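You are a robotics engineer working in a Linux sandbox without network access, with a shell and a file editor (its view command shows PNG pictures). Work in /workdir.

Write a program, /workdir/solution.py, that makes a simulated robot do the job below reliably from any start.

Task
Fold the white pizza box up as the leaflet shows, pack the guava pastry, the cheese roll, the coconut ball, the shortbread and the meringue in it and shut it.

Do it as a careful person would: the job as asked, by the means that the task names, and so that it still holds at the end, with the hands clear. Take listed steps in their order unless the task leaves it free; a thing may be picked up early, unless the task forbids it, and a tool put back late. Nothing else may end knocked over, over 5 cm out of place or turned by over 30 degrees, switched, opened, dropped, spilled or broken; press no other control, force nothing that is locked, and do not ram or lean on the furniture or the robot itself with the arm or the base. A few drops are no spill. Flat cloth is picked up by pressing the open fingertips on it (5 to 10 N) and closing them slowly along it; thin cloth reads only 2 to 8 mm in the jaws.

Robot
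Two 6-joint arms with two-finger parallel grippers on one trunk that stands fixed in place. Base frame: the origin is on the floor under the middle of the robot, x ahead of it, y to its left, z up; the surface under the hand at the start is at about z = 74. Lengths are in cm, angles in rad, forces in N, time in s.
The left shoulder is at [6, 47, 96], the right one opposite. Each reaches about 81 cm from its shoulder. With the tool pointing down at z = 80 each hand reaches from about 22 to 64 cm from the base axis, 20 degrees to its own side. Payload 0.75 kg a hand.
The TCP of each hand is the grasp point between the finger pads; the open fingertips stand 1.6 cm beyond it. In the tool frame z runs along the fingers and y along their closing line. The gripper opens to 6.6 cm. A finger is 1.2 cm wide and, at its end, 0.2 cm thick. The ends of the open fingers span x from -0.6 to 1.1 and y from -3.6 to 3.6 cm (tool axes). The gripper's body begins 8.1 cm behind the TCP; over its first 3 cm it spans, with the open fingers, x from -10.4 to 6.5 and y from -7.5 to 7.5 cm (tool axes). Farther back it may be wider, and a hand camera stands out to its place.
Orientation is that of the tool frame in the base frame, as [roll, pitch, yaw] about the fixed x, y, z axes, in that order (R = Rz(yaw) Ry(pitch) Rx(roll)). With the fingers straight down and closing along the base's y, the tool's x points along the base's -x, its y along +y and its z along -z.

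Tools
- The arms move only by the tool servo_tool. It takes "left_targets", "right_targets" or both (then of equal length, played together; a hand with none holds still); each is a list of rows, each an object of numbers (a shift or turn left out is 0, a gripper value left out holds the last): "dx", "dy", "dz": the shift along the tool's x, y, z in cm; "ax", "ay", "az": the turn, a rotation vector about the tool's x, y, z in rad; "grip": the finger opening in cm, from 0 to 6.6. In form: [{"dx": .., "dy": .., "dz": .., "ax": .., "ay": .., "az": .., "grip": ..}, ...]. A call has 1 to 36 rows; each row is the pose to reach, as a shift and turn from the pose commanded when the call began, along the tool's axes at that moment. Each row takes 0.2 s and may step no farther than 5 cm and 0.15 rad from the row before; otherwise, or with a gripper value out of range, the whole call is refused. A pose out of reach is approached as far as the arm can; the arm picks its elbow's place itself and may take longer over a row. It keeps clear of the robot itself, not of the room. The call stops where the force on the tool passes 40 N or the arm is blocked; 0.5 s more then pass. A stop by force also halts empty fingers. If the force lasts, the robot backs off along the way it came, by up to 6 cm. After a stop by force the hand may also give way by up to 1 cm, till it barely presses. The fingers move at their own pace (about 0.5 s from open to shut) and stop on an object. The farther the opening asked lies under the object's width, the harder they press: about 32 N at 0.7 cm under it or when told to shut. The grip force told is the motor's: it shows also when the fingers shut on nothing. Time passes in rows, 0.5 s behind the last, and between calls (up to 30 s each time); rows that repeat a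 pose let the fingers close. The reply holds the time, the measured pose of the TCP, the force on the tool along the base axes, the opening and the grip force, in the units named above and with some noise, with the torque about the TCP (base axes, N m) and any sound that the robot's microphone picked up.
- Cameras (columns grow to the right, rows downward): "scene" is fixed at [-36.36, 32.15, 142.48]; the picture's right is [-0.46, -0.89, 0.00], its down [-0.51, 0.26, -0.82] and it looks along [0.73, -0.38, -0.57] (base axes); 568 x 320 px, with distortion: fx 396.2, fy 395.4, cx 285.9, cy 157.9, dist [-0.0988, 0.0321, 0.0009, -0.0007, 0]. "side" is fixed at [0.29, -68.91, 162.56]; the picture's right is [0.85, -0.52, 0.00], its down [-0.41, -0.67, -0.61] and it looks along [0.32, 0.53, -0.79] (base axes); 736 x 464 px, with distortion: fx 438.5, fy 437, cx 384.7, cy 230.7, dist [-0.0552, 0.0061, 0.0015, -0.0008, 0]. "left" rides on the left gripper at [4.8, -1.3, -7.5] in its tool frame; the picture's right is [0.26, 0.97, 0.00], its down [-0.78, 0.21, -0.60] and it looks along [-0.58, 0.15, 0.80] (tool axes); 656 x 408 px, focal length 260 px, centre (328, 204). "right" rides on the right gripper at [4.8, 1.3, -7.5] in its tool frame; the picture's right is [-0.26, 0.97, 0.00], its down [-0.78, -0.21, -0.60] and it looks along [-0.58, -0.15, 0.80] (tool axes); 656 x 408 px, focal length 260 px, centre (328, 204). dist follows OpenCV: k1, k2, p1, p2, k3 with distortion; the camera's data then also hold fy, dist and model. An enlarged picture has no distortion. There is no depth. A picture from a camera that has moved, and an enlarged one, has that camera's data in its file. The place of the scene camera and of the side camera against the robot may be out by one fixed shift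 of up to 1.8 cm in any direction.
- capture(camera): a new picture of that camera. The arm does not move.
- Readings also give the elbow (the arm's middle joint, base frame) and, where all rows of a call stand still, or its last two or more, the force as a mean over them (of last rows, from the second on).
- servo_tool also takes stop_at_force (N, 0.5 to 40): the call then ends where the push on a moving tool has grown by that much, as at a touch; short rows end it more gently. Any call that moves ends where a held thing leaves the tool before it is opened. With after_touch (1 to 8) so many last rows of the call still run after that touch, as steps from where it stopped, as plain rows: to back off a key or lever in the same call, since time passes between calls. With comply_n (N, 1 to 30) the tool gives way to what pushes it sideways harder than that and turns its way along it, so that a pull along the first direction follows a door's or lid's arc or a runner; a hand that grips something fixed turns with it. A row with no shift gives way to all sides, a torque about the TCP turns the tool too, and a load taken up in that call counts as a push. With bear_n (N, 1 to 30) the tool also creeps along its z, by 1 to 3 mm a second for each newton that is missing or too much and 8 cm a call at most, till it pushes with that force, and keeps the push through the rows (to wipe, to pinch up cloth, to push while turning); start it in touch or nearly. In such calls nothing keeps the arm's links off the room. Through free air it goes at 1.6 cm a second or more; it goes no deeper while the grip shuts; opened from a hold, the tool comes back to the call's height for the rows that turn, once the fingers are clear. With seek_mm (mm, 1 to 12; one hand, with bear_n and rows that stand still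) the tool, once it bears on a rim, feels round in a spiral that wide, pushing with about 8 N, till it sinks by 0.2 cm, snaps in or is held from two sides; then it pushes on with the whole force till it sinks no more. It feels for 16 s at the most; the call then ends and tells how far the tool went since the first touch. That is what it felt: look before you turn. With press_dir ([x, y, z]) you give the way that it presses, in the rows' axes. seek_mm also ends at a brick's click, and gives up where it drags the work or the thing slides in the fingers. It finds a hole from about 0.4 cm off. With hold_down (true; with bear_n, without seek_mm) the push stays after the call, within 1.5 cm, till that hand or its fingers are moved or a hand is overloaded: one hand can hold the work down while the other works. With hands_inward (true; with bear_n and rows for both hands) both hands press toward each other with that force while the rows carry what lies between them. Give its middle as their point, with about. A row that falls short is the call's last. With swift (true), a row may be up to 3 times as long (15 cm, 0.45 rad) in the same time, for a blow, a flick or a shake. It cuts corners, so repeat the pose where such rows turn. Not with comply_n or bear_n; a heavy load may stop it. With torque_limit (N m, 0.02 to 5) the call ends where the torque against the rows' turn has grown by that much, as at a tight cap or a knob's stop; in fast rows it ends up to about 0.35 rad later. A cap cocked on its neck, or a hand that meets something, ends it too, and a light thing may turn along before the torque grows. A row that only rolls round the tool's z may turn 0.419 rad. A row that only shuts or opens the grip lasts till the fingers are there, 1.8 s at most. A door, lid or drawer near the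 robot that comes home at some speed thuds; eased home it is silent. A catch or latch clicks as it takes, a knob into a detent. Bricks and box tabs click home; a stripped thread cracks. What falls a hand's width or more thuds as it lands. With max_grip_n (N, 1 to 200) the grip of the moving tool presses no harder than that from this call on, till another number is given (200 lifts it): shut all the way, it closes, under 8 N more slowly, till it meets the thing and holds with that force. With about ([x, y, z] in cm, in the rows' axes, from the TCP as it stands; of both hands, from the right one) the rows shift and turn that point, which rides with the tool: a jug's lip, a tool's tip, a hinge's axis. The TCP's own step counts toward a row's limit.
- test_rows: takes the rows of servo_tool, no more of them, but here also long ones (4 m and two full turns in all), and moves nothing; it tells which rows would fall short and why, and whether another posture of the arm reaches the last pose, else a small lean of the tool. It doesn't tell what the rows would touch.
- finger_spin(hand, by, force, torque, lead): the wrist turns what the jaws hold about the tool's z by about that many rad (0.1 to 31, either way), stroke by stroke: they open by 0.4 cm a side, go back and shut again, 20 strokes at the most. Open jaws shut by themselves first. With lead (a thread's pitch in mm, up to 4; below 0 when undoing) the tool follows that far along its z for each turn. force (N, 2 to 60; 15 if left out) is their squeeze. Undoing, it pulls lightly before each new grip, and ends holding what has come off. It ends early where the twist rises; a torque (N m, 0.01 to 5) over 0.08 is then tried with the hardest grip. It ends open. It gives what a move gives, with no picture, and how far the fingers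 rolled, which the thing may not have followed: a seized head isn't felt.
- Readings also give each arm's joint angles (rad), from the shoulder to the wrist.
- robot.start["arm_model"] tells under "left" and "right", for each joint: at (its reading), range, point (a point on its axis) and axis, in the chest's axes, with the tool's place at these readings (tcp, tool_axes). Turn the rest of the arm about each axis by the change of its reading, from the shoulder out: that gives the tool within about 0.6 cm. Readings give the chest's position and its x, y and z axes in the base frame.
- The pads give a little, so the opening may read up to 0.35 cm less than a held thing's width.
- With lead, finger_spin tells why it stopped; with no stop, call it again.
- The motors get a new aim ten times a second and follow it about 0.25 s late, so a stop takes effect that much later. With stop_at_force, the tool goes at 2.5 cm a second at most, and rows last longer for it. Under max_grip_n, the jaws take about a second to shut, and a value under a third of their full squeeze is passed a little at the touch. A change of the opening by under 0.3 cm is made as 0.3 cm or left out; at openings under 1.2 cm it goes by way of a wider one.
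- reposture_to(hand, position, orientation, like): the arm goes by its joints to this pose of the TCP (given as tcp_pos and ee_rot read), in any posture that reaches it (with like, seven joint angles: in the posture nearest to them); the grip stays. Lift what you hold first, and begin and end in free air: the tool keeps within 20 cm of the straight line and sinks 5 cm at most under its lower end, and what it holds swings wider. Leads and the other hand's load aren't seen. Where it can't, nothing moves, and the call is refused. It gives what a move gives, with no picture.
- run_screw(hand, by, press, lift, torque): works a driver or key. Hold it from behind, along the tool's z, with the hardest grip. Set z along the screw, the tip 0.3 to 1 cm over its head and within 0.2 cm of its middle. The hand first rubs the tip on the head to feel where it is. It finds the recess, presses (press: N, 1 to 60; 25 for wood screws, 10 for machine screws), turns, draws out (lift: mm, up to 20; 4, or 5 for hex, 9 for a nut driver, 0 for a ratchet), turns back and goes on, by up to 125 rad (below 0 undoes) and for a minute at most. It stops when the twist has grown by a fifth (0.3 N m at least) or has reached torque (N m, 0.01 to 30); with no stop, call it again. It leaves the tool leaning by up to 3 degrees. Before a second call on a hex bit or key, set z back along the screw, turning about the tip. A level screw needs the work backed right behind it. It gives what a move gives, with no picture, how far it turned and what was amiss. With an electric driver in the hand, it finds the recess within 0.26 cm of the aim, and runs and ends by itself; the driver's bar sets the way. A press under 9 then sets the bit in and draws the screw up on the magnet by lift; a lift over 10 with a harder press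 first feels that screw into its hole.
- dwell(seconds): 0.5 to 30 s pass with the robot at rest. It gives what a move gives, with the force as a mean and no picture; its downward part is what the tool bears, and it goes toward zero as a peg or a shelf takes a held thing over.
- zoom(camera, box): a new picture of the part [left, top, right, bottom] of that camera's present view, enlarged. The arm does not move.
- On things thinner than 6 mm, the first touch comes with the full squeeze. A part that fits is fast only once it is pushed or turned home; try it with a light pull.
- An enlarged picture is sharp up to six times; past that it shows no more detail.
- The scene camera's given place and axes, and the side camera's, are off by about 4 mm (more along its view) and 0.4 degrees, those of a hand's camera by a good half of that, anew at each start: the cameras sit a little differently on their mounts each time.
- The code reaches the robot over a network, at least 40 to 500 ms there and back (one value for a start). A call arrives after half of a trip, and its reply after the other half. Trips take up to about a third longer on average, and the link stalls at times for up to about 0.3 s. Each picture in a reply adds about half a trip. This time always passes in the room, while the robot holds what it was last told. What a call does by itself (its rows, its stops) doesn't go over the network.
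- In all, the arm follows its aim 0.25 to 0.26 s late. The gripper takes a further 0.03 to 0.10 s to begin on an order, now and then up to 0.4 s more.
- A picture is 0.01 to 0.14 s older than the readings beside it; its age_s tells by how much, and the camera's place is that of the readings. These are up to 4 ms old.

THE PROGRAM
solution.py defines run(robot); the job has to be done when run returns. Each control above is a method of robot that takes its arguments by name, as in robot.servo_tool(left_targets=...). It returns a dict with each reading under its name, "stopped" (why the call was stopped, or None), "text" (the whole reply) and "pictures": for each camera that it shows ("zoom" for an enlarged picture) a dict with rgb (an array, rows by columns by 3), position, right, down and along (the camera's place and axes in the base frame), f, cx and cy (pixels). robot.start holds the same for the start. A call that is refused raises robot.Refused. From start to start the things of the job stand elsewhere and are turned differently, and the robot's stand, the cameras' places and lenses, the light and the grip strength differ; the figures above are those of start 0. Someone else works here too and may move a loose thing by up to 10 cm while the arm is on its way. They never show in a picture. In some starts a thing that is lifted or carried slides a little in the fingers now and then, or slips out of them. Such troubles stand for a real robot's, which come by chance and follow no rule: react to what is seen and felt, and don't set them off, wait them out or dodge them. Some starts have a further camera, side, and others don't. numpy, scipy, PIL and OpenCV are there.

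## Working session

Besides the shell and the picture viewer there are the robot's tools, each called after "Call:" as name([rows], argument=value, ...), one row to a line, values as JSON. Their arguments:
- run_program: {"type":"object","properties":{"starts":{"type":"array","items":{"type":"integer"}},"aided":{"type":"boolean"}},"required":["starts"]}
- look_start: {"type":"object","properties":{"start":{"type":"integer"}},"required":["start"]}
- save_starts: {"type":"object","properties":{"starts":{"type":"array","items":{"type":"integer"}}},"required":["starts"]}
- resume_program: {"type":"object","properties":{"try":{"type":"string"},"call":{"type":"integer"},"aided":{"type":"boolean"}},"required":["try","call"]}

Start 0 reads:
clock: 0.0
left_tcp_pos: [42.17, 27.78, 100.5]
left_ee_rot: [3.131, -0.017, 3.14]
left_wrist_force: [-0.4, -0.3, -0.7]
left_ft_torque: [0.01, -0.02, -0.01]
left_opening: 6.6
left_grip_force: 0.0
left_joint angles: [0.489, 0.194, 0.0, 1.504, 0.0, 1.466, 0.485]
left_elbow: [16.31, 41.51, 124.3]
right_tcp_pos: [34.6, -6.12, 96.49]
right_ee_rot: [-3.122, -0.014, -3.136]
right_wrist_force: [0.2, 1.2, 0.0]
right_ft_torque: [-0.02, 0.02, -0.01]
right_opening: 6.6
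right_grip_force: 0.0
right_joint angles: [0.96, 0.536, 0.0, 1.11, 0.0, 1.518, 0.955]
right_elbow: [17.72, -30.29, 118.7]
chest position: [-0.0, 0.01, 96.0]
chest axes: [[1.0, -0.0002, 0.0], [0.0002, 1.0, 0.0], [0.0, 0.0, 1.0]]
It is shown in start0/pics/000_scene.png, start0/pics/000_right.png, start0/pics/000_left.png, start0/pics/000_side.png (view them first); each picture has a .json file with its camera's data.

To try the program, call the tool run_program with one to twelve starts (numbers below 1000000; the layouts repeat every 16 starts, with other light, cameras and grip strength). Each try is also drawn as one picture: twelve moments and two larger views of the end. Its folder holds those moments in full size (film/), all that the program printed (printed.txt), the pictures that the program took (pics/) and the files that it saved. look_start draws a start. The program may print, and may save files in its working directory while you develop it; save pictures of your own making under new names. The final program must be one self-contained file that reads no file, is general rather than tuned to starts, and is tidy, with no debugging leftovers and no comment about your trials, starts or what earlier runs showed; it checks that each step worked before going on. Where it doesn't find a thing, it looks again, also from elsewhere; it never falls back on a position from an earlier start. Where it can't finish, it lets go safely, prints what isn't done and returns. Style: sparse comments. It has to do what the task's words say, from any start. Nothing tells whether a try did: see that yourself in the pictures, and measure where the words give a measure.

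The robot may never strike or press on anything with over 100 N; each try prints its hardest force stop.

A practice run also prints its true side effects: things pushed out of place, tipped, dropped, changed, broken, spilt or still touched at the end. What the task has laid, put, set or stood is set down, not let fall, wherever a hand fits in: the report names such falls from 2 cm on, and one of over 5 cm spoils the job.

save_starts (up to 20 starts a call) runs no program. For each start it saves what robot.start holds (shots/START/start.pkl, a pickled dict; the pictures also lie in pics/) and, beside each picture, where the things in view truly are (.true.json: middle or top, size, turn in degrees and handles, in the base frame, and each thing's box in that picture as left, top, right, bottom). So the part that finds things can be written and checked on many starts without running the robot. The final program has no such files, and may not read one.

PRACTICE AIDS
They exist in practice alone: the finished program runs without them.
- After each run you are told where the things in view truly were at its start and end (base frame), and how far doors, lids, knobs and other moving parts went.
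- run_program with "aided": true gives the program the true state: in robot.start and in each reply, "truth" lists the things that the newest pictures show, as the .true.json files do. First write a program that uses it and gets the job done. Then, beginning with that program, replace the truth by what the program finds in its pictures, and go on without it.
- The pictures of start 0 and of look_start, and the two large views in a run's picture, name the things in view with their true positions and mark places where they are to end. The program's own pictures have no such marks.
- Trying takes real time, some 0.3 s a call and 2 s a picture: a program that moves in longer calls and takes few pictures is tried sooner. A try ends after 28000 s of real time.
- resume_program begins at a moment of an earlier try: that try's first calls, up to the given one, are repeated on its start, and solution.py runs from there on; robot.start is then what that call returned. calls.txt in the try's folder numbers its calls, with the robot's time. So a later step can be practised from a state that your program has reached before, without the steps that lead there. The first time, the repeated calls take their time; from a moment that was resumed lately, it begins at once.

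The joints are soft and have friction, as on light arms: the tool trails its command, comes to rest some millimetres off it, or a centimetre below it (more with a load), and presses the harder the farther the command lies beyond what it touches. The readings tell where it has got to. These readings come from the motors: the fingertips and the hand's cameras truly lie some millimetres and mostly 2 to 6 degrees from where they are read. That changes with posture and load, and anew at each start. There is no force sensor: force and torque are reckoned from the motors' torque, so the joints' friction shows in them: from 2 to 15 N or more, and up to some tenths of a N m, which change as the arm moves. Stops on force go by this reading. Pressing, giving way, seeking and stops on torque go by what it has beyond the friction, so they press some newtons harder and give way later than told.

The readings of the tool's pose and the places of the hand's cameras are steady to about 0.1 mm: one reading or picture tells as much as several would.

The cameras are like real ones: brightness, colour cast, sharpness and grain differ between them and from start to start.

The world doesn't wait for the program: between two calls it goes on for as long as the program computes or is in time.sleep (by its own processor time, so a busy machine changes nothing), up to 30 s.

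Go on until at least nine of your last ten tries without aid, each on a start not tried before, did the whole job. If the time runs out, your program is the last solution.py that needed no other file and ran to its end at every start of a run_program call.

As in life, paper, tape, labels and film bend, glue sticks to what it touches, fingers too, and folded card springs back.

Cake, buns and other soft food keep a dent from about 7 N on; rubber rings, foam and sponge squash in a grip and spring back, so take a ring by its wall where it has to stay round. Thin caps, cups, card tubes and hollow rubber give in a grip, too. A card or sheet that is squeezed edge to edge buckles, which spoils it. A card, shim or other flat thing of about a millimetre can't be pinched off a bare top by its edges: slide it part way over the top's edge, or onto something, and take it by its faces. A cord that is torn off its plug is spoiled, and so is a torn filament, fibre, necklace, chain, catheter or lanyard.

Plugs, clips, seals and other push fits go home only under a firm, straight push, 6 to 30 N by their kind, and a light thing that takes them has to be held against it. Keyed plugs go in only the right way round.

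```bash
cd /workdir; ls -laR . | head -50; for f in start0/pics/*.json; do echo $f; cat $f; echo; done; nproc; free -g; python3 -V
```

```text
.:
total 16
drwxr-xr-x  4 agent agent 4096 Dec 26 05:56 .
drwxr-xr-x 22 root  root  4096 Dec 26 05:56 ..
drwxr-xr-x  2 agent agent 4096 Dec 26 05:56 pics
drwxr-xr-x  3 agent agent 4096 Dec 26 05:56 start0

./pics:
total 8
drwxr-xr-x 2 agent agent 4096 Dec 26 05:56 .
drwxr-xr-x 4 agent agent 4096 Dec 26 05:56 ..

./start0:
total 12
drwxr-xr-x 3 agent agent 4096 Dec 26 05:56 .
drwxr-xr-x 4 agent agent 4096 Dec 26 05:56 ..
drwxr-xr-x 2 agent agent 4096 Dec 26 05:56 pics

./start0/pics:
total 1324
drwxr-xr-x 2 agent agent   4096 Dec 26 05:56 .
drwxr-xr-x 3 agent agent   4096 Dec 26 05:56 ..
-rw-r--r-- 1 agent agent    195 Jan  1  1970 000_left.json
-rw-r--r-- 1 agent agent 323038 Jan  1  1970 000_left.png
-rw-r--r-- 1 agent agent    196 Jan  1  1970 000_right.json
-rw-r--r-- 1 agent agent 323296 Jan  1  1970 000_right.png
-rw-r--r-- 1 agent agent    275 Jan  1  1970 000_scene.json
-rw-r--r-- 1 agent agent 242733 Jan  1  1970 000_scene.png
-rw-r--r-- 1 agent agent    273 Jan  1  1970 000_side.json
-rw-r--r-- 1 agent agent 437876 Jan  1  1970 000_side.png
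start0/pics/000_left.json
{"position": [37.51, 26.41, 108.07], "right": [-0.2518, 0.9677, 0.0159], "down": [0.7875, 0.1953, 0.5846], "along": [0.5626, 0.1596, -0.8112], "f": 259.7, "cx": 328.0, "cy": 204.0, "age_s": 0.03}
start0/pics/000_right.json
{"position": [29.93, -4.72, 104.03], "right": [0.253, 0.9672, -0.0211], "down": [0.7847, -0.1924, 0.5893], "along": [0.566, -0.1656, -0.8076], "f": 259.7, "cx": 328.0, "cy": 204.0, "age_s": 0.047}
start0/pics/000_scene.json
{"position": [-36.36, 32.15, 142.48], "right": [-0.4578, -0.889, 0.0], "down": [-0.507, 0.2611, -0.8215], "along": [0.7303, -0.3761, -0.5703], "f": 396.2, "cx": 285.9, "cy": 157.9, "fy": 395.4, "dist": [-0.0988, 0.0321, 0.0009, -0.0007, 0], "model": "radial", "age_s": 0.045}
start0/pics/000_side.json
{"position": [0.29, -68.91, 162.56], "right": [0.8548, -0.5189, 0.0], "down": [-0.4092, -0.674, -0.615], "along": [0.3191, 0.5257, -0.7885], "f": 438.5, "cx": 384.7, "cy": 230.7, "fy": 437.0, "dist": [-0.0552, 0.0061, 0.0015, -0.0008, 0], "model": "radial", "age_s": 0.043}
2
               total        used        free      shared  buff/cache   available
Mem:               3           0           3           0           0           3
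Swap:              0           0           0
Python 3.13.15
```

View /workdir/start0/pics/000_scene.png

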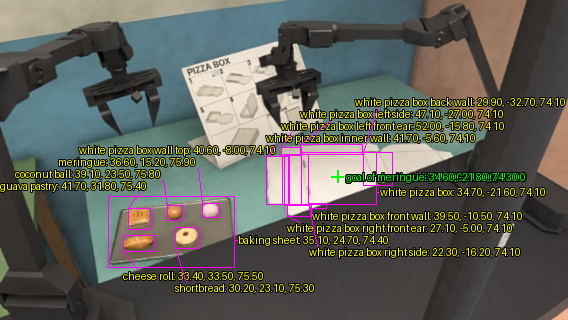

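View /workdir/start0/pics/000_right.png

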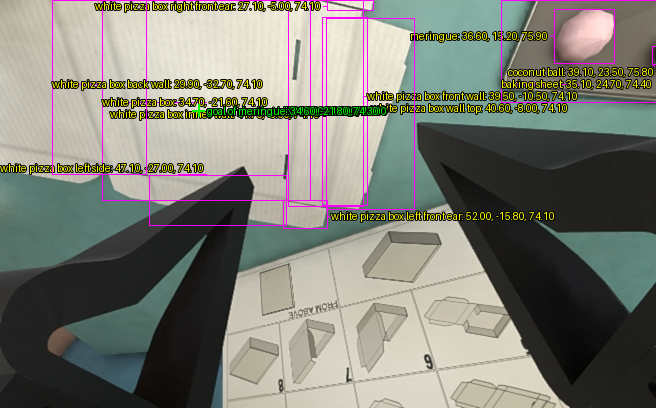

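View /workdir/start0/pics/000_left.png

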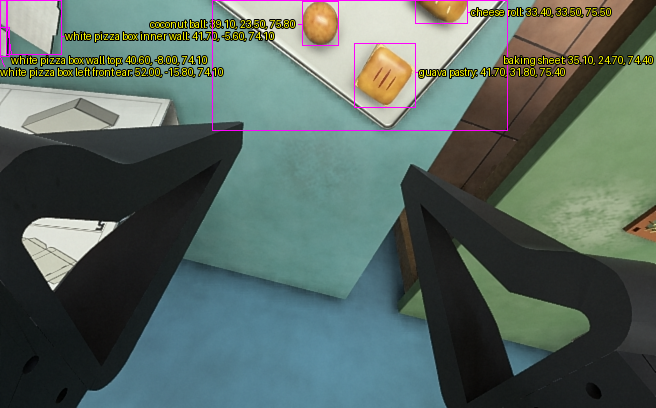

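View /workdir/start0/pics/000_side.png

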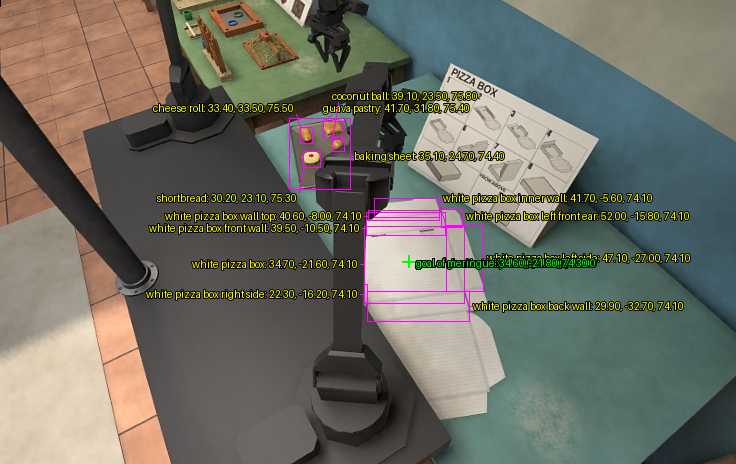

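Call:
save_starts(starts=[0,1,2,3,4,5,6,7,8,9,10,11,12,13,14,15])

```text
shots/0: start.pkl, pics/000_scene.true.json, pics/000_right.true.json, pics/000_left.true.json, pics/000_side.true.json
shots/1: start.pkl, pics/000_scene.true.json, pics/000_right.true.json, pics/000_left.true.json, pics/000_side.true.json
shots/2: start.pkl, pics/000_scene.true.json, pics/000_right.true.json, pics/000_left.true.json, pics/000_side.true.json
shots/3: start.pkl, pics/000_scene.true.json, pics/000_right.true.json, pics/000_left.true.json, pics/000_side.true.json
shots/4: start.pkl, pics/000_scene.true.json, pics/000_right.true.json, pics/000_left.true.json, pics/000_side.true.json
shots/5: start.pkl, pics/000_scene.true.json, pics/000_right.true.json, pics/000_left.true.json, pics/000_side.true.json
shots/6: start.pkl, pics/000_scene.true.json, pics/000_right.true.json, pics/000_left.true.json, pics/000_side.true.json
shots/7: start.pkl, pics/000_scene.true.json, pics/000_right.true.json, pics/000_left.true.json, pics/000_side.true.json
shots/8: start.pkl, pics/000_scene.true.json, pics/000_right.true.json, pics/000_left.true.json, pics/000_side.true.json
shots/9: start.pkl, pics/000_scene.true.json, pics/000_right.true.json, pics/000_left.true.json, pics/000_side.true.json
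shots/10: start.pkl, pics/000_scene.true.json, pics/000_right.true.json, pics/000_left.true.json, pics/000_side.true.json
shots/11: start.pkl, pics/000_scene.true.json, pics/000_right.true.json, pics/000_left.true.json, pics/000_side.true.json
shots/12: start.pkl, pics/000_scene.true.json, pics/000_right.true.json, pics/000_left.true.json, pics/000_side.true.json
shots/13: start.pkl, pics/000_scene.true.json, pics/000_right.true.json, pics/000_left.true.json, pics/000_side.true.json
shots/14: start.pkl, pics/000_scene.true.json, pics/000_right.true.json, pics/000_left.true.json, pics/000_side.true.json
shots/15: start.pkl, pics/000_scene.true.json, pics/000_right.true.json, pics/000_left.true.json, pics/000_side.true.json
```

```bash
cd /workdir; ls shots/0 shots/0/pics; cat shots/0/pics/000_scene.true.json; echo; cat shots/0/pics/000_side.true.json | head -c 1500; python3 - <<'E'
import pickle,pprint
d=pickle.load(open('shots/0/start.pkl','rb'))
for k,v in d.items():
    if k=='pictures':
        for c,p in v.items(): print(c,{a:(b if a!='rgb' else b.shape) for a,b in p.items()})
    else:
        print(k,':',v)
E
pip list 2>/dev/null
```

```text
shots/0:
pics
start.pkl

shots/0/pics:
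000_left.json
000_left.png
000_left.true.json
000_right.json
000_right.png
000_right.true.json
000_scene.json
000_scene.png
000_scene.true.json
000_side.json
000_side.png
000_side.true.json
{"time_s": 0.0, "things": [{"name": "white pizza box", "centre": [34.7, -21.6, 74.1], "size": [22.3, 19.3, 0.3], "yaw": 157.0, "tilt": 0, "foot_top_z": [74.0, 74.3], "box": [301, 152, 376, 204]}, {"name": "guava pastry", "centre": [41.7, 31.8, 75.4], "size": [4.8, 4.8, 2.1], "yaw": 167.0, "tilt": 0, "foot_top_z": [74.4, 76.5], "box": [128, 208, 150, 229]}, {"name": "white pizza box inside", "top": [34.6, -21.8, 74.3], "size": [19.6, 15.6], "yaw": 157.0}, {"name": "cheese roll", "centre": [33.4, 33.5, 75.5], "size": [2.9, 6.7, 2.2], "yaw": 167.0, "tilt": 0, "foot_top_z": [74.4, 76.6], "box": [123, 235, 154, 251]}, {"name": "coconut ball", "centre": [39.1, 23.5, 75.8], "size": [3.8, 3.8, 2.9], "yaw": 162.0, "tilt": 0, "foot_top_z": [74.4, 77.3], "box": [167, 205, 182, 220]}, {"name": "shortbread", "centre": [30.2, 23.1, 75.3], "size": [5.2, 5.2, 1.8], "yaw": 162.0, "tilt": 0, "foot_top_z": [74.4, 76.2], "box": [175, 227, 198, 248]}, {"name": "meringue", "centre": [36.6, 15.2, 75.9], "size": [4.2, 4.2, 3.0], "yaw": 164.0, "tilt": 0, "foot_top_z": [74.4, 77.4], "box": [202, 203, 219, 217]}, {"name": "white pizza box wall top", "centre": [40.6, -8.0, 74.1], "moves": "turns", "axis": [0.92, -0.4, 0.0], "pivot": [40.5, -8.4, 74.1], "now": -0.0, "shut_open": [90.0, 0.0], "box": [282, 156, 289, 204]}, {"name": "white pizza box front wall", "centre": [39.5, -10.5, 74.1], "moves": "turns", "axis": [0.92, -0.4, 0.0], "pivot": [38.5, -12.8, 74.1], "now": -0.0, "shut_open": [90.0, 0.0], "box": [284, 154, 308, 205]}, {"name": "white pizza box inner wall", "centre": [41.7, -5.6, 74.1], "handles": [[42.3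, -4.1, 74.1]], "moves": "turns", "axis": [0.92, -0.4, 0.0], "pivot": [40.7, -7.7, 74.1], "now": 0.0, "shut_open": [90.0, 0.0], "box": [266, 156, 288, 204]}, {"name": "white pizza box right front ear", "centre": [27.1, -5.0, 74.1], "handles": [[28.4, -3.1, 74.1]], "moves": "turns", "axis": [0.92, -0.4, 0.0], "pivot": [25.9, -7.7, 74.1], "now": -0.0, "shut_open": [90.0, 0.0], "box": [287, 204, 311, 216]}, {"name": "baking sheet", "centre": [35.1, 24.7, 74.4], "size": [18.0, 28.0, 0.9], "yaw": 163.0, "tilt": 0, "foot_top_z": [74.0, 74.9], "box": [108, 196, 234, 267]}, {"name": "white pizza box right side", "centre": [22.3, -16.2, 74.1], "moves": "turns", "axis": [0.4, 0.92, 0.0], "pivot": [24.5, -17.2, 74.1], "now": 0.0, "shut_open": [90.0, 0.0], "box": [309, 203, 326, 208]}, {"name": "white pizza box left front ear", "centre": [52.0, -15.8, 74.1], "handles": [[52.0, -13.3, 74.1]], "moves": "turns", "axis": [0.92, -0.4, 0.0], "pivot": [50.9, -18.5, 74.1], "now": -0.0, "shut_open": [90.0, 0.0], "box": [281, 147, 301, 155]}, {"name": "white pizza box left side", "centre": [47.1, -27.0, 74.1], "moves": "turns", "axis": [-0.4, -0.92, 0.0], "pivot": [44.9, -26.1, 74.1], "now": 0.0, "shut_open": [90.0, 0.0], "box": [300, 144, 362, 154]}, {"name": "white pizza box back wall", "centre": [29.9, -32.7, 74.1], "moves": "turns", "axis": [-0.92, 0.4, 0.0], "pivot": [30.9, -30.5, 74.1], "now": -0.0, "shut_open": [90.0, 0.0], "box": [363, 152, 392, 185]}]}
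{"time_s": 0.0, "things": [{"name": "white pizza box", "centre": [34.7, -21.6, 74.1], "size": [22.3, 19.3, 0.3], "yaw": 157.0, "tilt": 0, "foot_top_z": [74.0, 74.3], "box": [364, 226, 464, 303]}, {"name": "guava pastry", "centre": [41.7, 31.8, 75.4], "size": [4.8, 4.8, 2.1], "yaw": 167.0, "tilt": 0, "foot_top_z": [74.4, 76.5], "box": [323, 121, 342, 137]}, {"name": "white pizza box inside", "top": [34.6, -21.8, 74.3], "size": [19.6, 15.6], "yaw": 157.0}, {"name": "cheese roll", "centre": [33.4, 33.5, 75.5], "size": [2.9, 6.7, 2.2], "yaw": 167.0, "tilt": 0, "foot_top_z": [74.4, 76.6], "box": [300, 127, 312, 143]}, {"name": "coconut ball", "centre": [39.1, 23.5, 75.8], "size": [3.8, 3.8, 2.9], "yaw": 162.0, "tilt": 0, "foot_top_z": [74.4, 77.3], "box": [332, 139, 344, 151]}, {"name": "shortbread", "centre": [30.2, 23.1, 75.3], "size": [5.2, 5.2, 1.8], "yaw": 162.0, "tilt": 0, "foot_top_z": [74.4, 76.2], "box": [303, 151, 320, 167]}, {"name": "meringue", "centre": [36.6, 15.2, 75.9], "size": [4.2, 4.2, 3.0], "yaw": 164.0, "tilt": 0, "foot_top_z": [74.4, 77.4]}, {"name": "white pizza box wall top", "centre": [40.6, -8.0, 74.1], "moves": "turns", "axis": [0.92, -0.4, 0.0], "pivot": [40.5, -8.4, 74.1], "now": -0.0, "shut_open": [90.0, 0.0], "box": [368, 210, 439, 220]}, {"name": "white pizza box front wall", "centre": [39.5, -10.5, 74.1], "moves": "turns", "axis": [0.92, -0.4, 0.0], "pivot": [38.5, -12.8, 74.1], "now": -0.0, "shut_open": [90.0, 0.0], "box": [366, 212, 445, 235]}, {stopped : None
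text : clock: 0.0
left_tcp_pos: [42.17, 27.78, 100.5]
left_ee_rot: [3.131, -0.017, 3.14]
left_wrist_force: [-0.4, -0.3, -0.7]
left_ft_torque: [0.01, -0.02, -0.01]
left_opening: 6.6
left_grip_force: 0.0
left_joint angles: [0.489, 0.194, 0.0, 1.504, 0.0, 1.466, 0.485]
left_elbow: [16.31, 41.51, 124.3]
right_tcp_pos: [34.6, -6.12, 96.49]
right_ee_rot: [-3.122, -0.014, -3.136]
right_wrist_force: [0.2, 1.2, 0.0]
right_ft_torque: [-0.02, 0.02, -0.01]
right_opening: 6.6
right_grip_force: 0.0
right_joint angles: [0.96, 0.536, 0.0, 1.11, 0.0, 1.518, 0.955]
right_elbow: [17.72, -30.29, 118.7]
chest position: [-0.0, 0.01, 96.0]
chest axes: [[1.0, -0.0002, 0.0], [0.0002, 1.0, 0.0], [0.0, 0.0, 1.0]]
clock : 0.0
left_tcp_pos : [42.17, 27.78, 100.5]
left_ee_rot : [3.131, -0.017, 3.14]
left_wrist_force : [-0.4, -0.3, -0.7]
left_ft_torque : [0.01, -0.02, -0.01]
left_opening : 6.6
left_grip_force : 0.0
left_joint angles : [0.489, 0.194, 0.0, 1.504, 0.0, 1.466, 0.485]
left_elbow : [16.31, 41.51, 124.3]
right_tcp_pos : [34.6, -6.12, 96.49]
right_ee_rot : [-3.122, -0.014, -3.136]
right_wrist_force : [0.2, 1.2, 0.0]
right_ft_torque : [-0.02, 0.02, -0.01]
right_opening : 6.6
right_grip_force : 0.0
right_joint angles : [0.96, 0.536, 0.0, 1.11, 0.0, 1.518, 0.955]
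right_elbow : [17.72, -30.29, 118.7]
chest position : [-0.0, 0.01, 96.0]
chest axes : [[1.0, -0.0002, 0.0], [0.0002, 1.0, 0.0], [0.0, 0.0, 1.0]]
scene {'position': array([-36.36,  32.15, 142.48]), 'right': array([-0.4578, -0.889 ,  0.    ]), 'down': array([-0.507 ,  0.2611, -0.8215]), 'along': array([ 0.7303, -0.3761, -0.5703]), 'f': 396.2, 'cx': 285.9, 'cy': 157.9, 'fy': 395.4, 'dist': array([-0.0988,  0.0321,  0.0009, -0.0007,  0.    ]), 'model': 'radial', 'age_s': 0.045, 'rgb': (320, 568, 3)}
right {'position': array([ 29.93,  -4.72, 104.03]), 'right': array([ 0.253 ,  0.9672, -0.0211]), 'down': array([ 0.7847, -0.1924,  0.5893]), 'along': array([ 0.566 , -0.1656, -0.8076]), 'f': 259.7, 'cx': 328.0, 'cy': 204.0, 'age_s': 0.047, 'rgb': (408, 656, 3)}
left {'position': array([ 37.51,  26.41, 108.07]), 'right': array([-0.2518,  0.9677,  0.0159]), 'down': array([0.7875, 0.1953, 0.5846]), 'along': array([ 0.5626,  0.1596, -0.8112]), 'f': 259.7, 'cx': 328.0, 'cy': 204.0, 'age_s': 0.03, 'rgb': (408, 656, 3)}
side {'position': array([  0.29, -68.91, 162.56]), 'right': array([ 0.8548, -0.5189,  0.    ]), 'down': array([-0.4092, -0.674 , -0.615 ]), 'along': array([ 0.3191,  0.5257, -0.7885]), 'f': 438.5, 'cx': 384.7, 'cy': 230.7, 'fy': 437.0, 'dist': array([-0.0552,  0.0061,  0.0015, -0.0008,  0.    ]), 'model': 'radial', 'age_s': 0.043, 'rgb': (464, 736, 3)}
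arm_model : {'left': {'at': [0.48834, 0.19391, 0.0, 1.50412, -0.00052, 1.4652, 0.4859], 'range': [[-3.05433, 3.05433], [-1.81514, 1.22173], [0.0, 0.0], [0.03491, 3.10669], [-3.05433, 3.05433], [-1.8326, 2.19911], [-3.05433, 3.05433]], 'point': [[6.0, 47.0, -4.8], [6.0, 47.0, 0.0], [6.0, 47.0, 0.0], [16.26, 41.55, 28.29], [33.78, 32.24, 25.75], [42.54, 27.59, 24.49], [42.35, 27.7, 14.01]], 'axis': [[0.0, 0.0, -1.0], [0.4691, 0.8831, 0.0], [0.0, 0.0, 0.0], [0.4691, 0.8831, 0.0], [-0.876, 0.4653, 0.1268], [0.4692, 0.8831, 0.0006], [0.0188, -0.0107, 0.9998]], 'slides': [False, False, False, False, False, False, False], 'tcp': [42.18, 27.8, 4.52], 'tool_axes': [[-0.9998, 0.0016, 0.018], [0.0018, 0.9999, 0.0106], [-0.018, 0.0107, -0.9998]]}, 'right': {'at': [0.96011, 0.53634, 0.0, 1.11003, 0.00087, 1.51931, 0.95382], 'range': [[-3.05433, 3.05433], [-1.81514, 1.22173], [0.0, 0.0], [0.03491, 3.10669], [-3.05433, 3.05433], [-1.8326, 2.19911], [-3.05433, 3.05433]], 'point': [[6.0, -47.0, -4.81], [6.0, -47.0, 0.0], [6.0, -47.0, 0.0], [17.72, -30.25, 22.75], [29.16, -13.91, 21.24], [34.88, -5.74, 20.48], [34.73, -5.94, 10.01]], 'axis': [[0.0, 0.0, 1.0], [-0.8193, 0.5734, 0.0], [0.0, 0.0, 0.0], [-0.8193, 0.5734, 0.0], [0.5717, 0.817, -0.0754], [-0.8193, 0.5734, 0.0008], [-0.0144, -0.0192, -0.9997]], 'slides': [False, False, False, False, False, False, False], 'tcp': [34.6, -6.12, 0.52], 'tool_axes': [[-0.9999, -0.0054, 0.0137], [-0.0056, 0.9998, -0.0191], [-0.0136, -0.0192, -0.9997]]}}
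```

```bash
cd /workdir; python3 - <<'E'
import json,glob,pickle
from PIL import Image
import numpy as np
for s in range(16):
    T={}
    for f in glob.glob(f'shots/{s}/pics/*.true.json'):
        for t in json.load(open(f))['things']: T[t['name']]=t
    d=pickle.load(open(f'shots/{s}/start.pkl','rb'))
    print(s,list(d['pictures']), d['left_tcp_pos'],d['right_tcp_pos'],d['left_elbow'],d['arm_model']['left']['point'][1], d['chest position'])
    for n,t in T.items():
        if 'size' in t: print('   ',n,t.get('centre',t.get('top')),t['size'],t['yaw'])
W=Image.new('RGB',(568*4,320*4))
for s in range(16):
    im=Image.fromarray(pickle.load(open(f'shots/{s}/start.pkl','rb'))['pictures']['scene']['rgb'])
    W.paste(im,((s%4)*568,(s//4)*320))
W.save('all_scene.png')
E
```

```text
0 ['scene', 'right', 'left', 'side'] [42.17, 27.78, 100.5] [34.6, -6.12, 96.49] [16.31, 41.51, 124.3] [6.0, 47.0, 0.0] [-0.0, 0.01, 96.0]
    white pizza box [34.7, -21.6, 74.1] [22.3, 19.3, 0.3] 157.0
    guava pastry [41.7, 31.8, 75.4] [4.8, 4.8, 2.1] 167.0
    white pizza box inside [34.6, -21.8, 74.3] [19.6, 15.6] 157.0
    cheese roll [33.4, 33.5, 75.5] [2.9, 6.7, 2.2] 167.0
    coconut ball [39.1, 23.5, 75.8] [3.8, 3.8, 2.9] 162.0
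    shortbread [30.2, 23.1, 75.3] [5.2, 5.2, 1.8] 162.0
    meringue [36.6, 15.2, 75.9] [4.2, 4.2, 3.0] 164.0
    baking sheet [35.1, 24.7, 74.4] [18.0, 28.0, 0.9] 163.0
1 ['scene', 'right', 'left', 'side'] [35.75, 21.76, 102.63] [33.06, -12.28, 99.45] [13.29, 40.81, 125.11] [6.0, 47.0, 0.0] [-0.01, 0.0, 96.0]
    white pizza box [35.5, -13.8, 74.1] [22.3, 19.3, 0.3] 169.0
    guava pastry [63.7, 12.5, 75.4] [4.8, 4.8, 2.1] 73.0
    white pizza box inside [35.5, -14.0, 74.3] [19.6, 15.6] 169.0
    cheese roll [65.9, 20.7, 75.5] [2.9, 6.7, 2.2] 73.0
    coconut ball [55.6, 15.6, 75.8] [3.8, 3.8, 2.9] 69.0
    shortbread [55.8, 24.5, 75.3] [5.2, 5.2, 1.8] 68.0
    meringue [47.5, 18.7, 75.9] [4.2, 4.2, 3.0] 70.0
2 ['scene', 'right', 'left', 'side'] [33.53, 11.29, 103.26] [31.89, -15.21, 103.37] [15.5, 34.7, 122.28] [6.0, 47.0, 0.0] [0.0, 0.02, 96.0]
    white pizza box [33.9, -20.3, 74.1] [22.3, 19.3, 0.3] -173.0
    guava pastry [49.7, 5.0, 75.4] [4.8, 4.8, 2.1] 72.0
    white pizza box inside [33.9, -20.4, 74.3] [19.6, 15.6] -173.0
    cheese roll [52.1, 13.1, 75.5] [2.9, 6.7, 2.2] 72.0
    coconut ball [41.6, 8.4, 75.8] [3.8, 3.8, 2.9] 67.0
    shortbread [42.0, 17.3, 75.3] [5.2, 5.2, 1.8] 67.0
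    meringue [33.6, 11.7, 75.9] [4.2, 4.2, 3.0] 69.0
    baking sheet [43.2, 12.2, 74.4] [18.0, 28.0, 0.9] 67.0
3 ['scene', 'right', 'left', 'side'] [32.36, 14.2, 100.36] [38.23, -16.53, 96.45] [14.01, 37.09, 123.81] [6.0, 47.0, 0.0] [0.02, 0.01, 96.0]
    white pizza box [34.3, -25.3, 74.1] [22.3, 19.3, 0.3] -166.0
    guava pastry [36.3, 13.4, 75.4] [4.8, 4.8, 2.1] -40.0
    white pizza box inside [34.3, -25.4, 74.3] [19.6, 15.6] -166.0
    cheese roll [42.9, 8.1, 75.5] [2.9, 6.7, 2.2] -40.0
    coconut ball [42.4, 19.6, 75.8] [3.8, 3.8, 2.9] -45.0
    shortbread [50.5, 15.9, 75.3] [5.2, 5.2, 1.8] -45.0
    meringue [48.5, 25.8, 75.9] [4.2, 4.2, 3.0] -43.0
    baking sheet [45.4, 16.7, 74.4] [18.0, 28.0, 0.9] -44.0
4 ['scene', 'right', 'left', 'side'] [36.66, 20.06, 99.39] [39.07, -14.33, 96.42] [14.71, 39.3, 124.31] [6.0, 47.0, 0.0] [-0.01, -0.02, 96.01]
    white pizza box [43.6, -21.5, 74.1] [22.3, 19.3, 0.3] 156.0
    guava pastry [42.4, 24.2, 75.4] [4.8, 4.8, 2.1] -165.0
    white pizza box inside [43.5, -21.7, 74.3] [19.6, 15.6] 156.0
    cheese roll [34.3, 21.8, 75.5] [2.9, 6.7, 2.2] -165.0
    coconut ball [44.0, 15.6, 75.8] [3.8, 3.8, 2.9] -170.0
    shortbread [36.3, 11.1, 75.3] [5.2, 5.2, 1.8] -171.0
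    meringue [45.5, 7.0, 75.9] [4.2, 4.2, 3.0] -168.0
    baking sheet [39.9, 14.8, 74.4] [18.0, 28.0, 0.9] -170.0
5 ['scene', 'right', 'left', 'side'] [27.45, 9.07, 105.99] [37.79, -17.61, 99.52] [13.0, 34.69, 123.09] [6.0, 47.0, 0.0] [0.0, -0.0, 96.0]
    white pizza box [37.7, -28.2, 74.1] [22.3, 19.3, 0.3] -170.0
    guava pastry [42.3, 21.3, 75.4] [4.8, 4.8, 2.1] -165.0
    white pizza box inside [37.7, -28.4, 74.3] [19.6, 15.6] -170.0
    cheese roll [34.2, 18.8, 75.5] [2.9, 6.7, 2.2] -165.0
    coconut ball [43.9, 12.7, 75.8] [3.8, 3.8, 2.9] -170.0
    shortbread [36.2, 8.2, 75.3] [5.2, 5.2, 1.8] -170.0
    meringue [45.5, 4.2, 75.9] [4.2, 4.2, 3.0] -168.0
    baking sheet [39.8, 11.9, 74.4] [18.0, 28.0, 0.9] -169.0
6 ['scene', 'right', 'left', 'side'] [34.29, 8.64, 103.98] [40.75, -31.78, 98.95] [16.89, 32.19, 120.5] [6.0, 47.0, 0.0] [-0.01, -0.0, 95.99]
    white pizza box [39.6, -26.8, 74.1] [22.3, 19.3, 0.3] -178.0
    guava pastry [58.7, 1.4, 75.4] [4.8, 4.8, 2.1] 97.0
    white pizza box inside [39.6, -27.0, 74.3] [19.6, 15.6] -178.0
    cheese roll [57.5, 9.8, 75.5] [2.9, 6.7, 2.2] 97.0
    coconut ball [50.1, 1.1, 75.8] [3.8, 3.8, 2.9] 92.0
    shortbread [46.7, 9.3, 75.3] [5.2, 5.2, 1.8] 92.0
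    meringue [41.4, 0.7, 75.9] [4.2, 4.2, 3.0] 94.0
7 ['scene', 'right', 'left', 'side'] [33.28, 11.91, 103.24] [37.4, -18.46, 101.2] [15.21, 35.21, 122.7] [6.0, 47.0, 0.0] [-0.01, 0.01, 95.99]
    white pizza box [36.3, -27.1, 74.1] [22.3, 19.3, 0.3] 166.0
    guava pastry [47.1, 19.9, 75.4] [4.8, 4.8, 2.1] -130.0
    white pizza box inside [36.2, -27.3, 74.3] [19.6, 15.6] 166.0
    cheese roll [41.9, 13.3, 75.5] [2.9, 6.7, 2.2] -130.0
    coconut ball [53.4, 13.9, 75.8] [3.8, 3.8, 2.9] -135.0
    shortbread [49.7, 5.7, 75.3] [5.2, 5.2, 1.8] -135.0
    meringue [59.6, 7.8, 75.9] [4.2, 4.2, 3.0] -133.0
    baking sheet [50.4, 10.8, 74.4] [18.0, 28.0, 0.9] -134.0
8 ['scene', 'right', 'left', 'side'] [41.0, 38.48, 106.16] [34.83, -4.61, 97.89] [12.31, 45.51, 125.9] [6.0, 47.0, 0.0] [-0.01, 0.01, 96.0]
    white pizza box [43.4, -13.2, 74.1] [22.3, 19.3, 0.3] -178.0
    guava pastry [43.5, 31.8, 75.4] [4.8, 4.8, 2.1] 164.0
    white pizza box inside [43.4, -13.4, 74.3] [19.6, 15.6] -178.0
    cheese roll [35.3, 33.9, 75.5] [2.9, 6.7, 2.2] 164.0
    coconut ball [40.5, 23.6, 75.8] [3.8, 3.8, 2.9] 159.0
    shortbread [31.5, 23.7, 75.3] [5.2, 5.2, 1.8] 159.0
    meringue [37.4, 15.5, 75.9] [4.2, 4.2, 3.0] 161.0
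9 ['scene', 'right', 'left', 'side'] [34.72, 6.19, 96.65] [36.06, -21.08, 103.92] [17.79, 30.28, 118.7] [6.0, 47.0, 0.0] [0.01, -0.01, 96.0]
    white pizza box [30.7, -36.4, 74.1] [22.3, 19.3, 0.3] -170.0
    guava pastry [37.7, 17.0, 75.4] [4.8, 4.8, 2.1] -92.0
    white pizza box inside [30.7, -36.6, 74.3] [19.6, 15.6] -170.0
    cheese roll [37.7, 8.5, 75.5] [2.9, 6.7, 2.2] -92.0
    coconut ball [46.4, 16.0, 75.8] [3.8, 3.8, 2.9] -97.0
    shortbread [48.5, 7.4, 75.3] [5.2, 5.2, 1.8] -97.0
    meringue [55.1, 15.1, 75.9] [4.2, 4.2, 3.0] -95.0
    baking sheet [46.0, 11.9, 74.4] [18.0, 28.0, 0.9] -96.0
10 ['scene', 'right', 'left', 'side'] [33.69, 70.51, 105.56] [32.94, -12.61, 98.86] [11.2, 51.39, 125.79] [6.0, 47.0, 0.0] [-0.0, 0.01, 95.99]
    white pizza box [42.1, -28.5, 74.1] [22.3, 19.3, 0.3] 168.0
    guava pastry [54.7, 20.2, 75.4] [4.8, 4.8, 2.1] 166.0
    white pizza box inside [42.0, -28.7, 74.3] [19.6, 15.6] 168.0
    cheese roll [46.4, 22.0, 75.5] [2.9, 6.7, 2.2] 166.0
    coconut ball [52.0, 11.9, 75.8] [3.8, 3.8, 2.9] 161.0
    shortbread [43.1, 11.6, 75.3] [5.2, 5.2, 1.8] 161.0
    meringue [49.3, 3.6, 75.9] [4.2, 4.2, 3.0] 163.0
    cage roof [48.0, 78.0, 78.3] [21.8, 14.8, 8.6] -90.0
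11 ['scene', 'right', 'left', 'side'] [33.25, 12.1, 102.55] [32.12, -14.64, 100.22] [15.09, 35.41, 122.8] [6.0, 47.0, 0.0] [0.02, 0.02, 96.0]
    white pizza box [42.0, -26.5, 74.1] [22.3, 19.3, 0.3] 168.0
    guava pastry [40.4, 18.2, 75.4] [4.8, 4.8, 2.1] -109.0
    white pizza box inside [42.0, -26.6, 74.3] [19.6, 15.6] 168.0
    cheese roll [37.8, 10.2, 75.5] [2.9, 6.7, 2.2] -109.0
    coconut ball [48.4, 14.8, 75.8] [3.8, 3.8, 2.9] -114.0
    shortbread [47.8, 5.9, 75.3] [5.2, 5.2, 1.8] -114.0
    meringue [56.3, 11.3, 75.9] [4.2, 4.2, 3.0] -112.0
    baking sheet [46.7, 10.9, 74.4] [18.0, 28.0, 0.9] -113.0
12 ['scene', 'right', 'left', 'side'] [31.5, 72.61, 98.79] [37.91, -17.3, 98.57] [11.3, 52.3, 125.68] [6.0, 47.0, 0.0] [-0.03, -0.0, 96.01]
    white pizza box [36.8, -26.3, 74.1] [22.3, 19.3, 0.3] 155.0
    guava pastry [48.9, 27.0, 75.4] [4.8, 4.8, 2.1] -139.0
    white pizza box inside [36.7, -26.5, 74.3] [19.6, 15.6] 155.0
    cheese roll [42.7, 21.3, 75.5] [2.9, 6.7, 2.2] -139.0
    coconut ball [54.1, 20.0, 75.8] [3.8, 3.8, 2.9] -144.0
    shortbread [49.2, 12.6, 75.3] [5.2, 5.2, 1.8] -144.0
    meringue [59.3, 13.1, 75.9] [4.2, 4.2, 3.0] -142.0
    cage roof [48.0, 83.0, 78.3] [21.8, 14.8, 8.6] -90.0
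13 ['scene', 'right', 'left', 'side'] [33.21, 12.14, 98.24] [40.4, -22.54, 100.62] [15.19, 35.21, 122.71] [6.0, 47.0, 0.0] [0.01, -0.01, 96.01]
    white pizza box [28.2, -24.5, 74.1] [22.3, 19.3, 0.3] -172.0
    guava pastry [46.9, 13.3, 75.4] [4.8, 4.8, 2.1] 109.0
    white pizza box inside [28.3, -24.7, 74.3] [19.6, 15.6] -172.0
    cheese roll [43.9, 21.2, 75.5] [2.9, 6.7, 2.2] 109.0
    coconut ball [38.5, 11.0, 75.8] [3.8, 3.8, 2.9] 104.0
    shortbread [33.4, 18.4, 75.3] [5.2, 5.2, 1.8] 104.0
    meringue [30.1, 8.8, 75.9] [4.2, 4.2, 3.0] 106.0
    baking sheet [37.4, 15.1, 74.4] [18.0, 28.0, 0.9] 105.0
    leaflet [62.2, -31.3, 87.3] [42.0, 19.3, 26.5] -84.0
14 ['scene', 'right', 'left', 'side'] [34.67, 6.27, 100.01] [37.78, -30.53, 100.23] [17.72, 30.4, 118.91] [6.0, 47.0, 0.0] [-0.0, -0.02, 96.0]
    white pizza box [37.0, -30.1, 74.1] [22.3, 19.3, 0.3] -169.0
    guava pastry [57.9, -4.5, 75.4] [4.8, 4.8, 2.1] 72.0
    white pizza box inside [37.1, -30.2, 74.3] [19.6, 15.6] -169.0
    cheese roll [60.2, 3.6, 75.5] [2.9, 6.7, 2.2] 72.0
    coconut ball [49.8, -1.2, 75.8] [3.8, 3.8, 2.9] 67.0
    shortbread [50.1, 7.7, 75.3] [5.2, 5.2, 1.8] 67.0
    meringue [41.7, 2.0, 75.9] [4.2, 4.2, 3.0] 69.0
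    baking sheet [51.4, 2.7, 74.4] [18.0, 28.0, 0.9] 68.0
15 ['scene', 'right', 'left', 'side'] [37.4, 18.68, 100.94] [34.21, -8.49, 100.7] [15.5, 38.41, 123.79] [6.0, 47.0, 0.0] [-0.0, -0.02, 96.01]
    white pizza box [44.9, -23.0, 74.1] [22.3, 19.3, 0.3] 173.0
    guava pastry [44.2, 19.0, 75.4] [4.8, 4.8, 2.1] -54.0
    white pizza box inside [44.9, -23.2, 74.3] [19.6, 15.6] 173.0
    cheese roll [49.3, 12.3, 75.5] [2.9, 6.7, 2.2] -54.0
    coconut ball [51.6, 23.6, 75.8] [3.8, 3.8, 2.9] -59.0
    shortbread [58.6, 18.0, 75.3] [5.2, 5.2, 1.8] -60.0
    meringue [59.0, 28.1, 75.9] [4.2, 4.2, 3.0] -57.0
    baking sheet [53.8, 20.0, 74.4] [18.0, 28.0, 0.9] -59.0
```

View /workdir/all_scene.png

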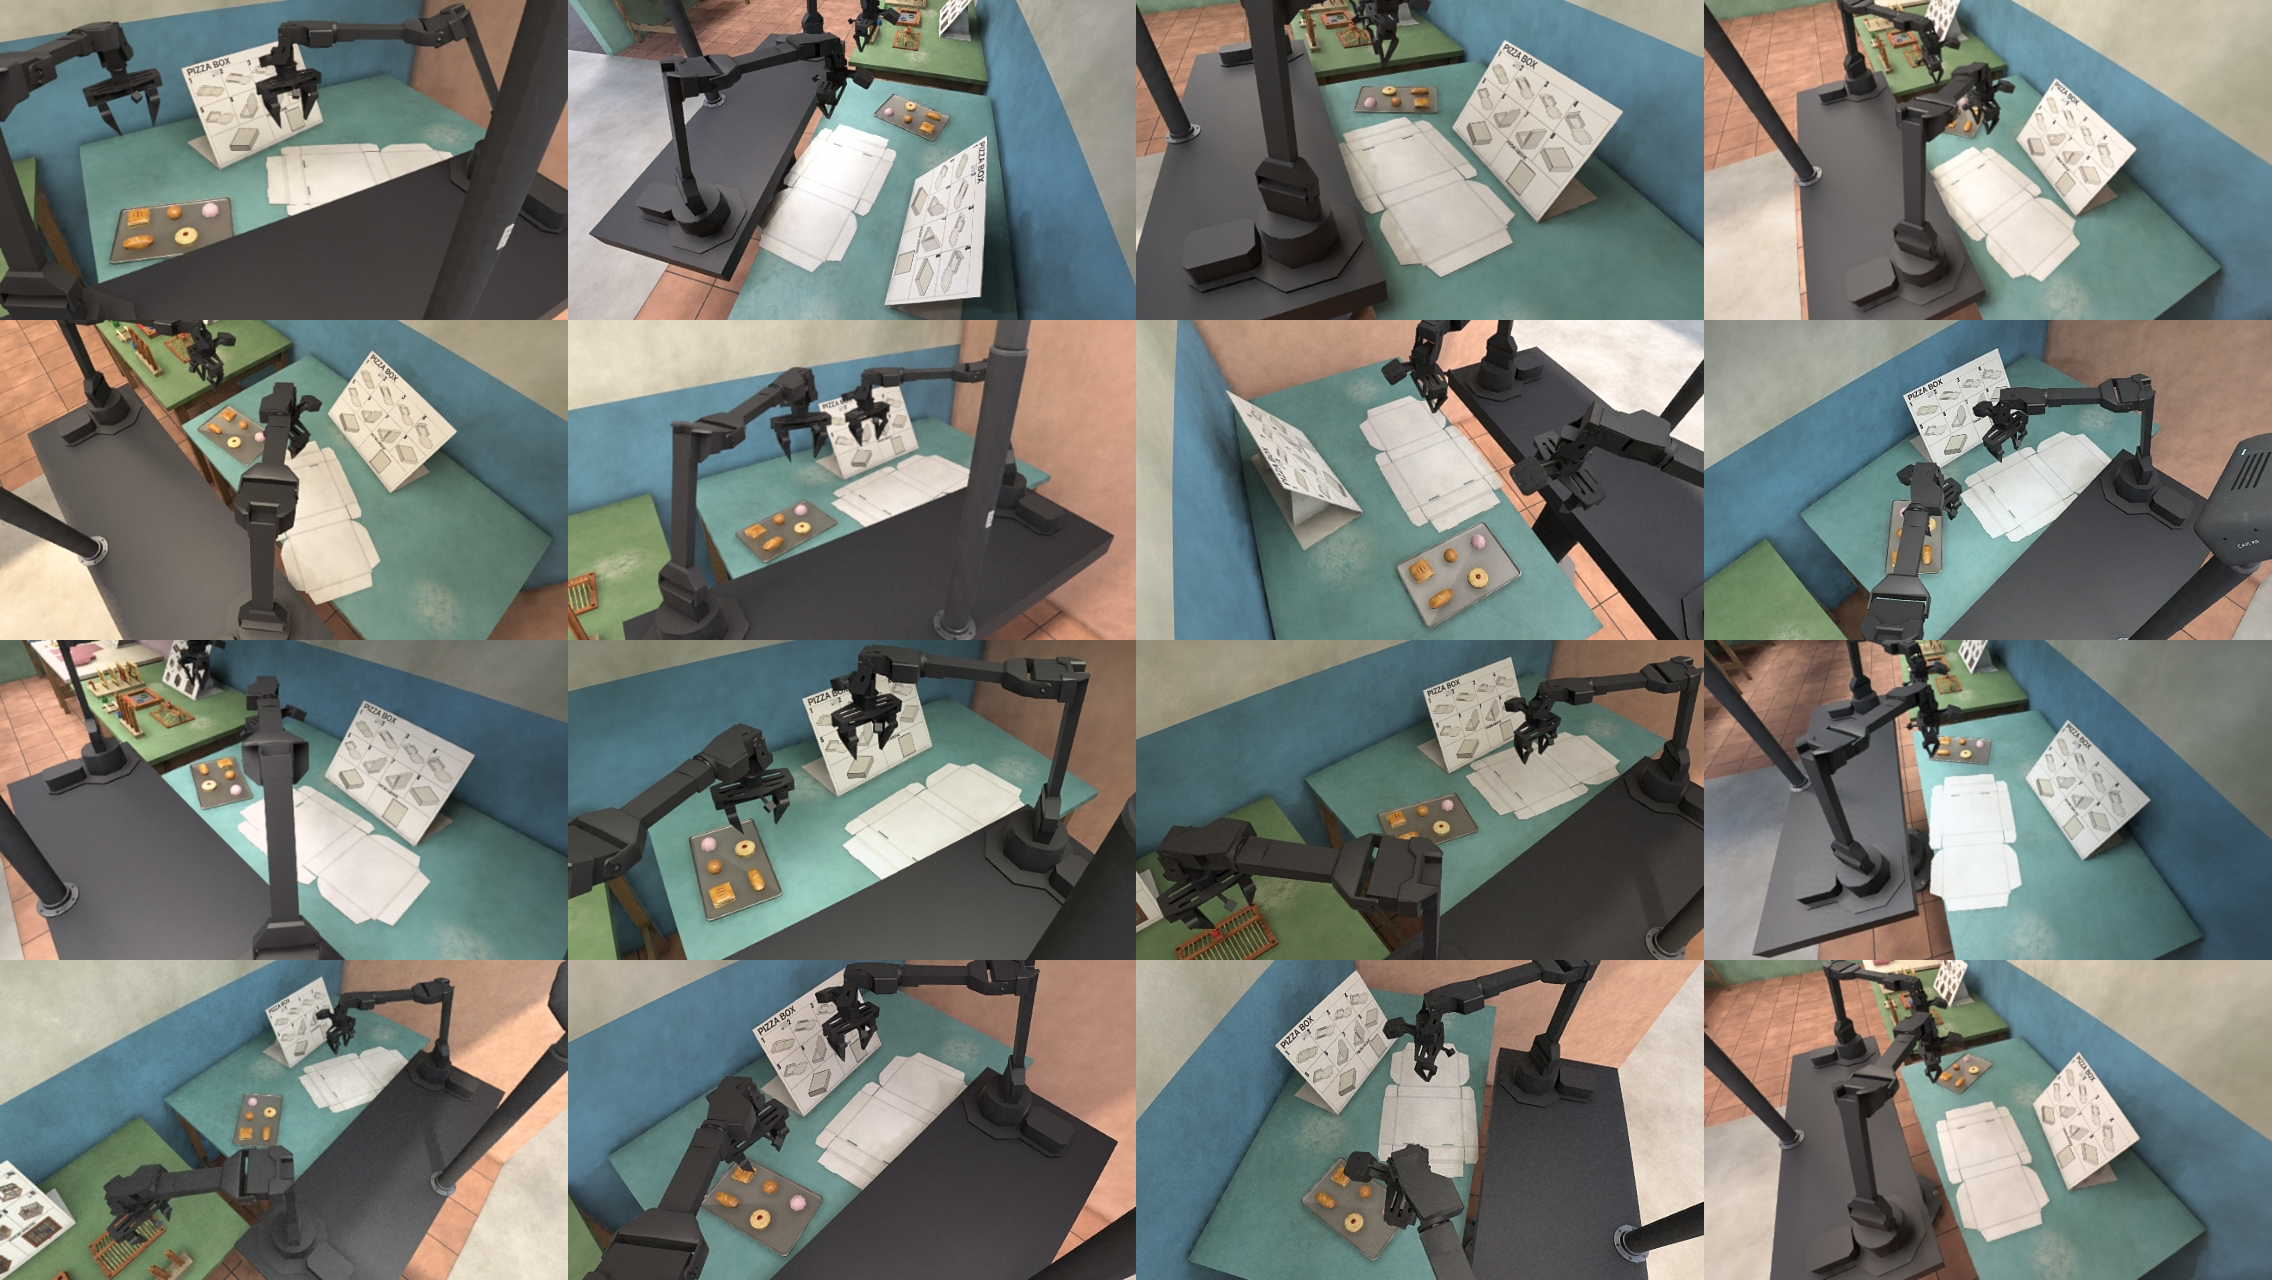

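```bash
cd /workdir; cat > solution.py <<'E'
import numpy as np
from PIL import Image
def run(robot):
    def sv(r,n,c='zoom'):
        Image.fromarray(r['pictures'][c]['rgb']).save(n+'.png')
        print(n, {k:v for k,v in r['pictures'][c].items() if k!='rgb'}, r['pictures'][c]['rgb'].shape)
    r=robot.zoom(camera='scene',box=[300,30,500,230]); sv(r,'leaf'); print(r['text']); print(r.keys())
    r=robot.zoom(camera='scene',box=[330,40,430,130]); sv(r,'leaf1')
    r=robot.zoom(camera='scene',box=[390,70,490,160]); sv(r,'leaf2')
    r=robot.zoom(camera='scene',box=[310,90,410,190]); sv(r,'leaf3')
    r=robot.zoom(camera='scene',box=[370,120,470,220]); sv(r,'leaf4')
    r=robot.zoom(camera='scene',box=[195,105,385,285]); sv(r,'blank')
    print(robot.start['truth'])
    print(dir(robot))
E
```

```text
(no output)
```

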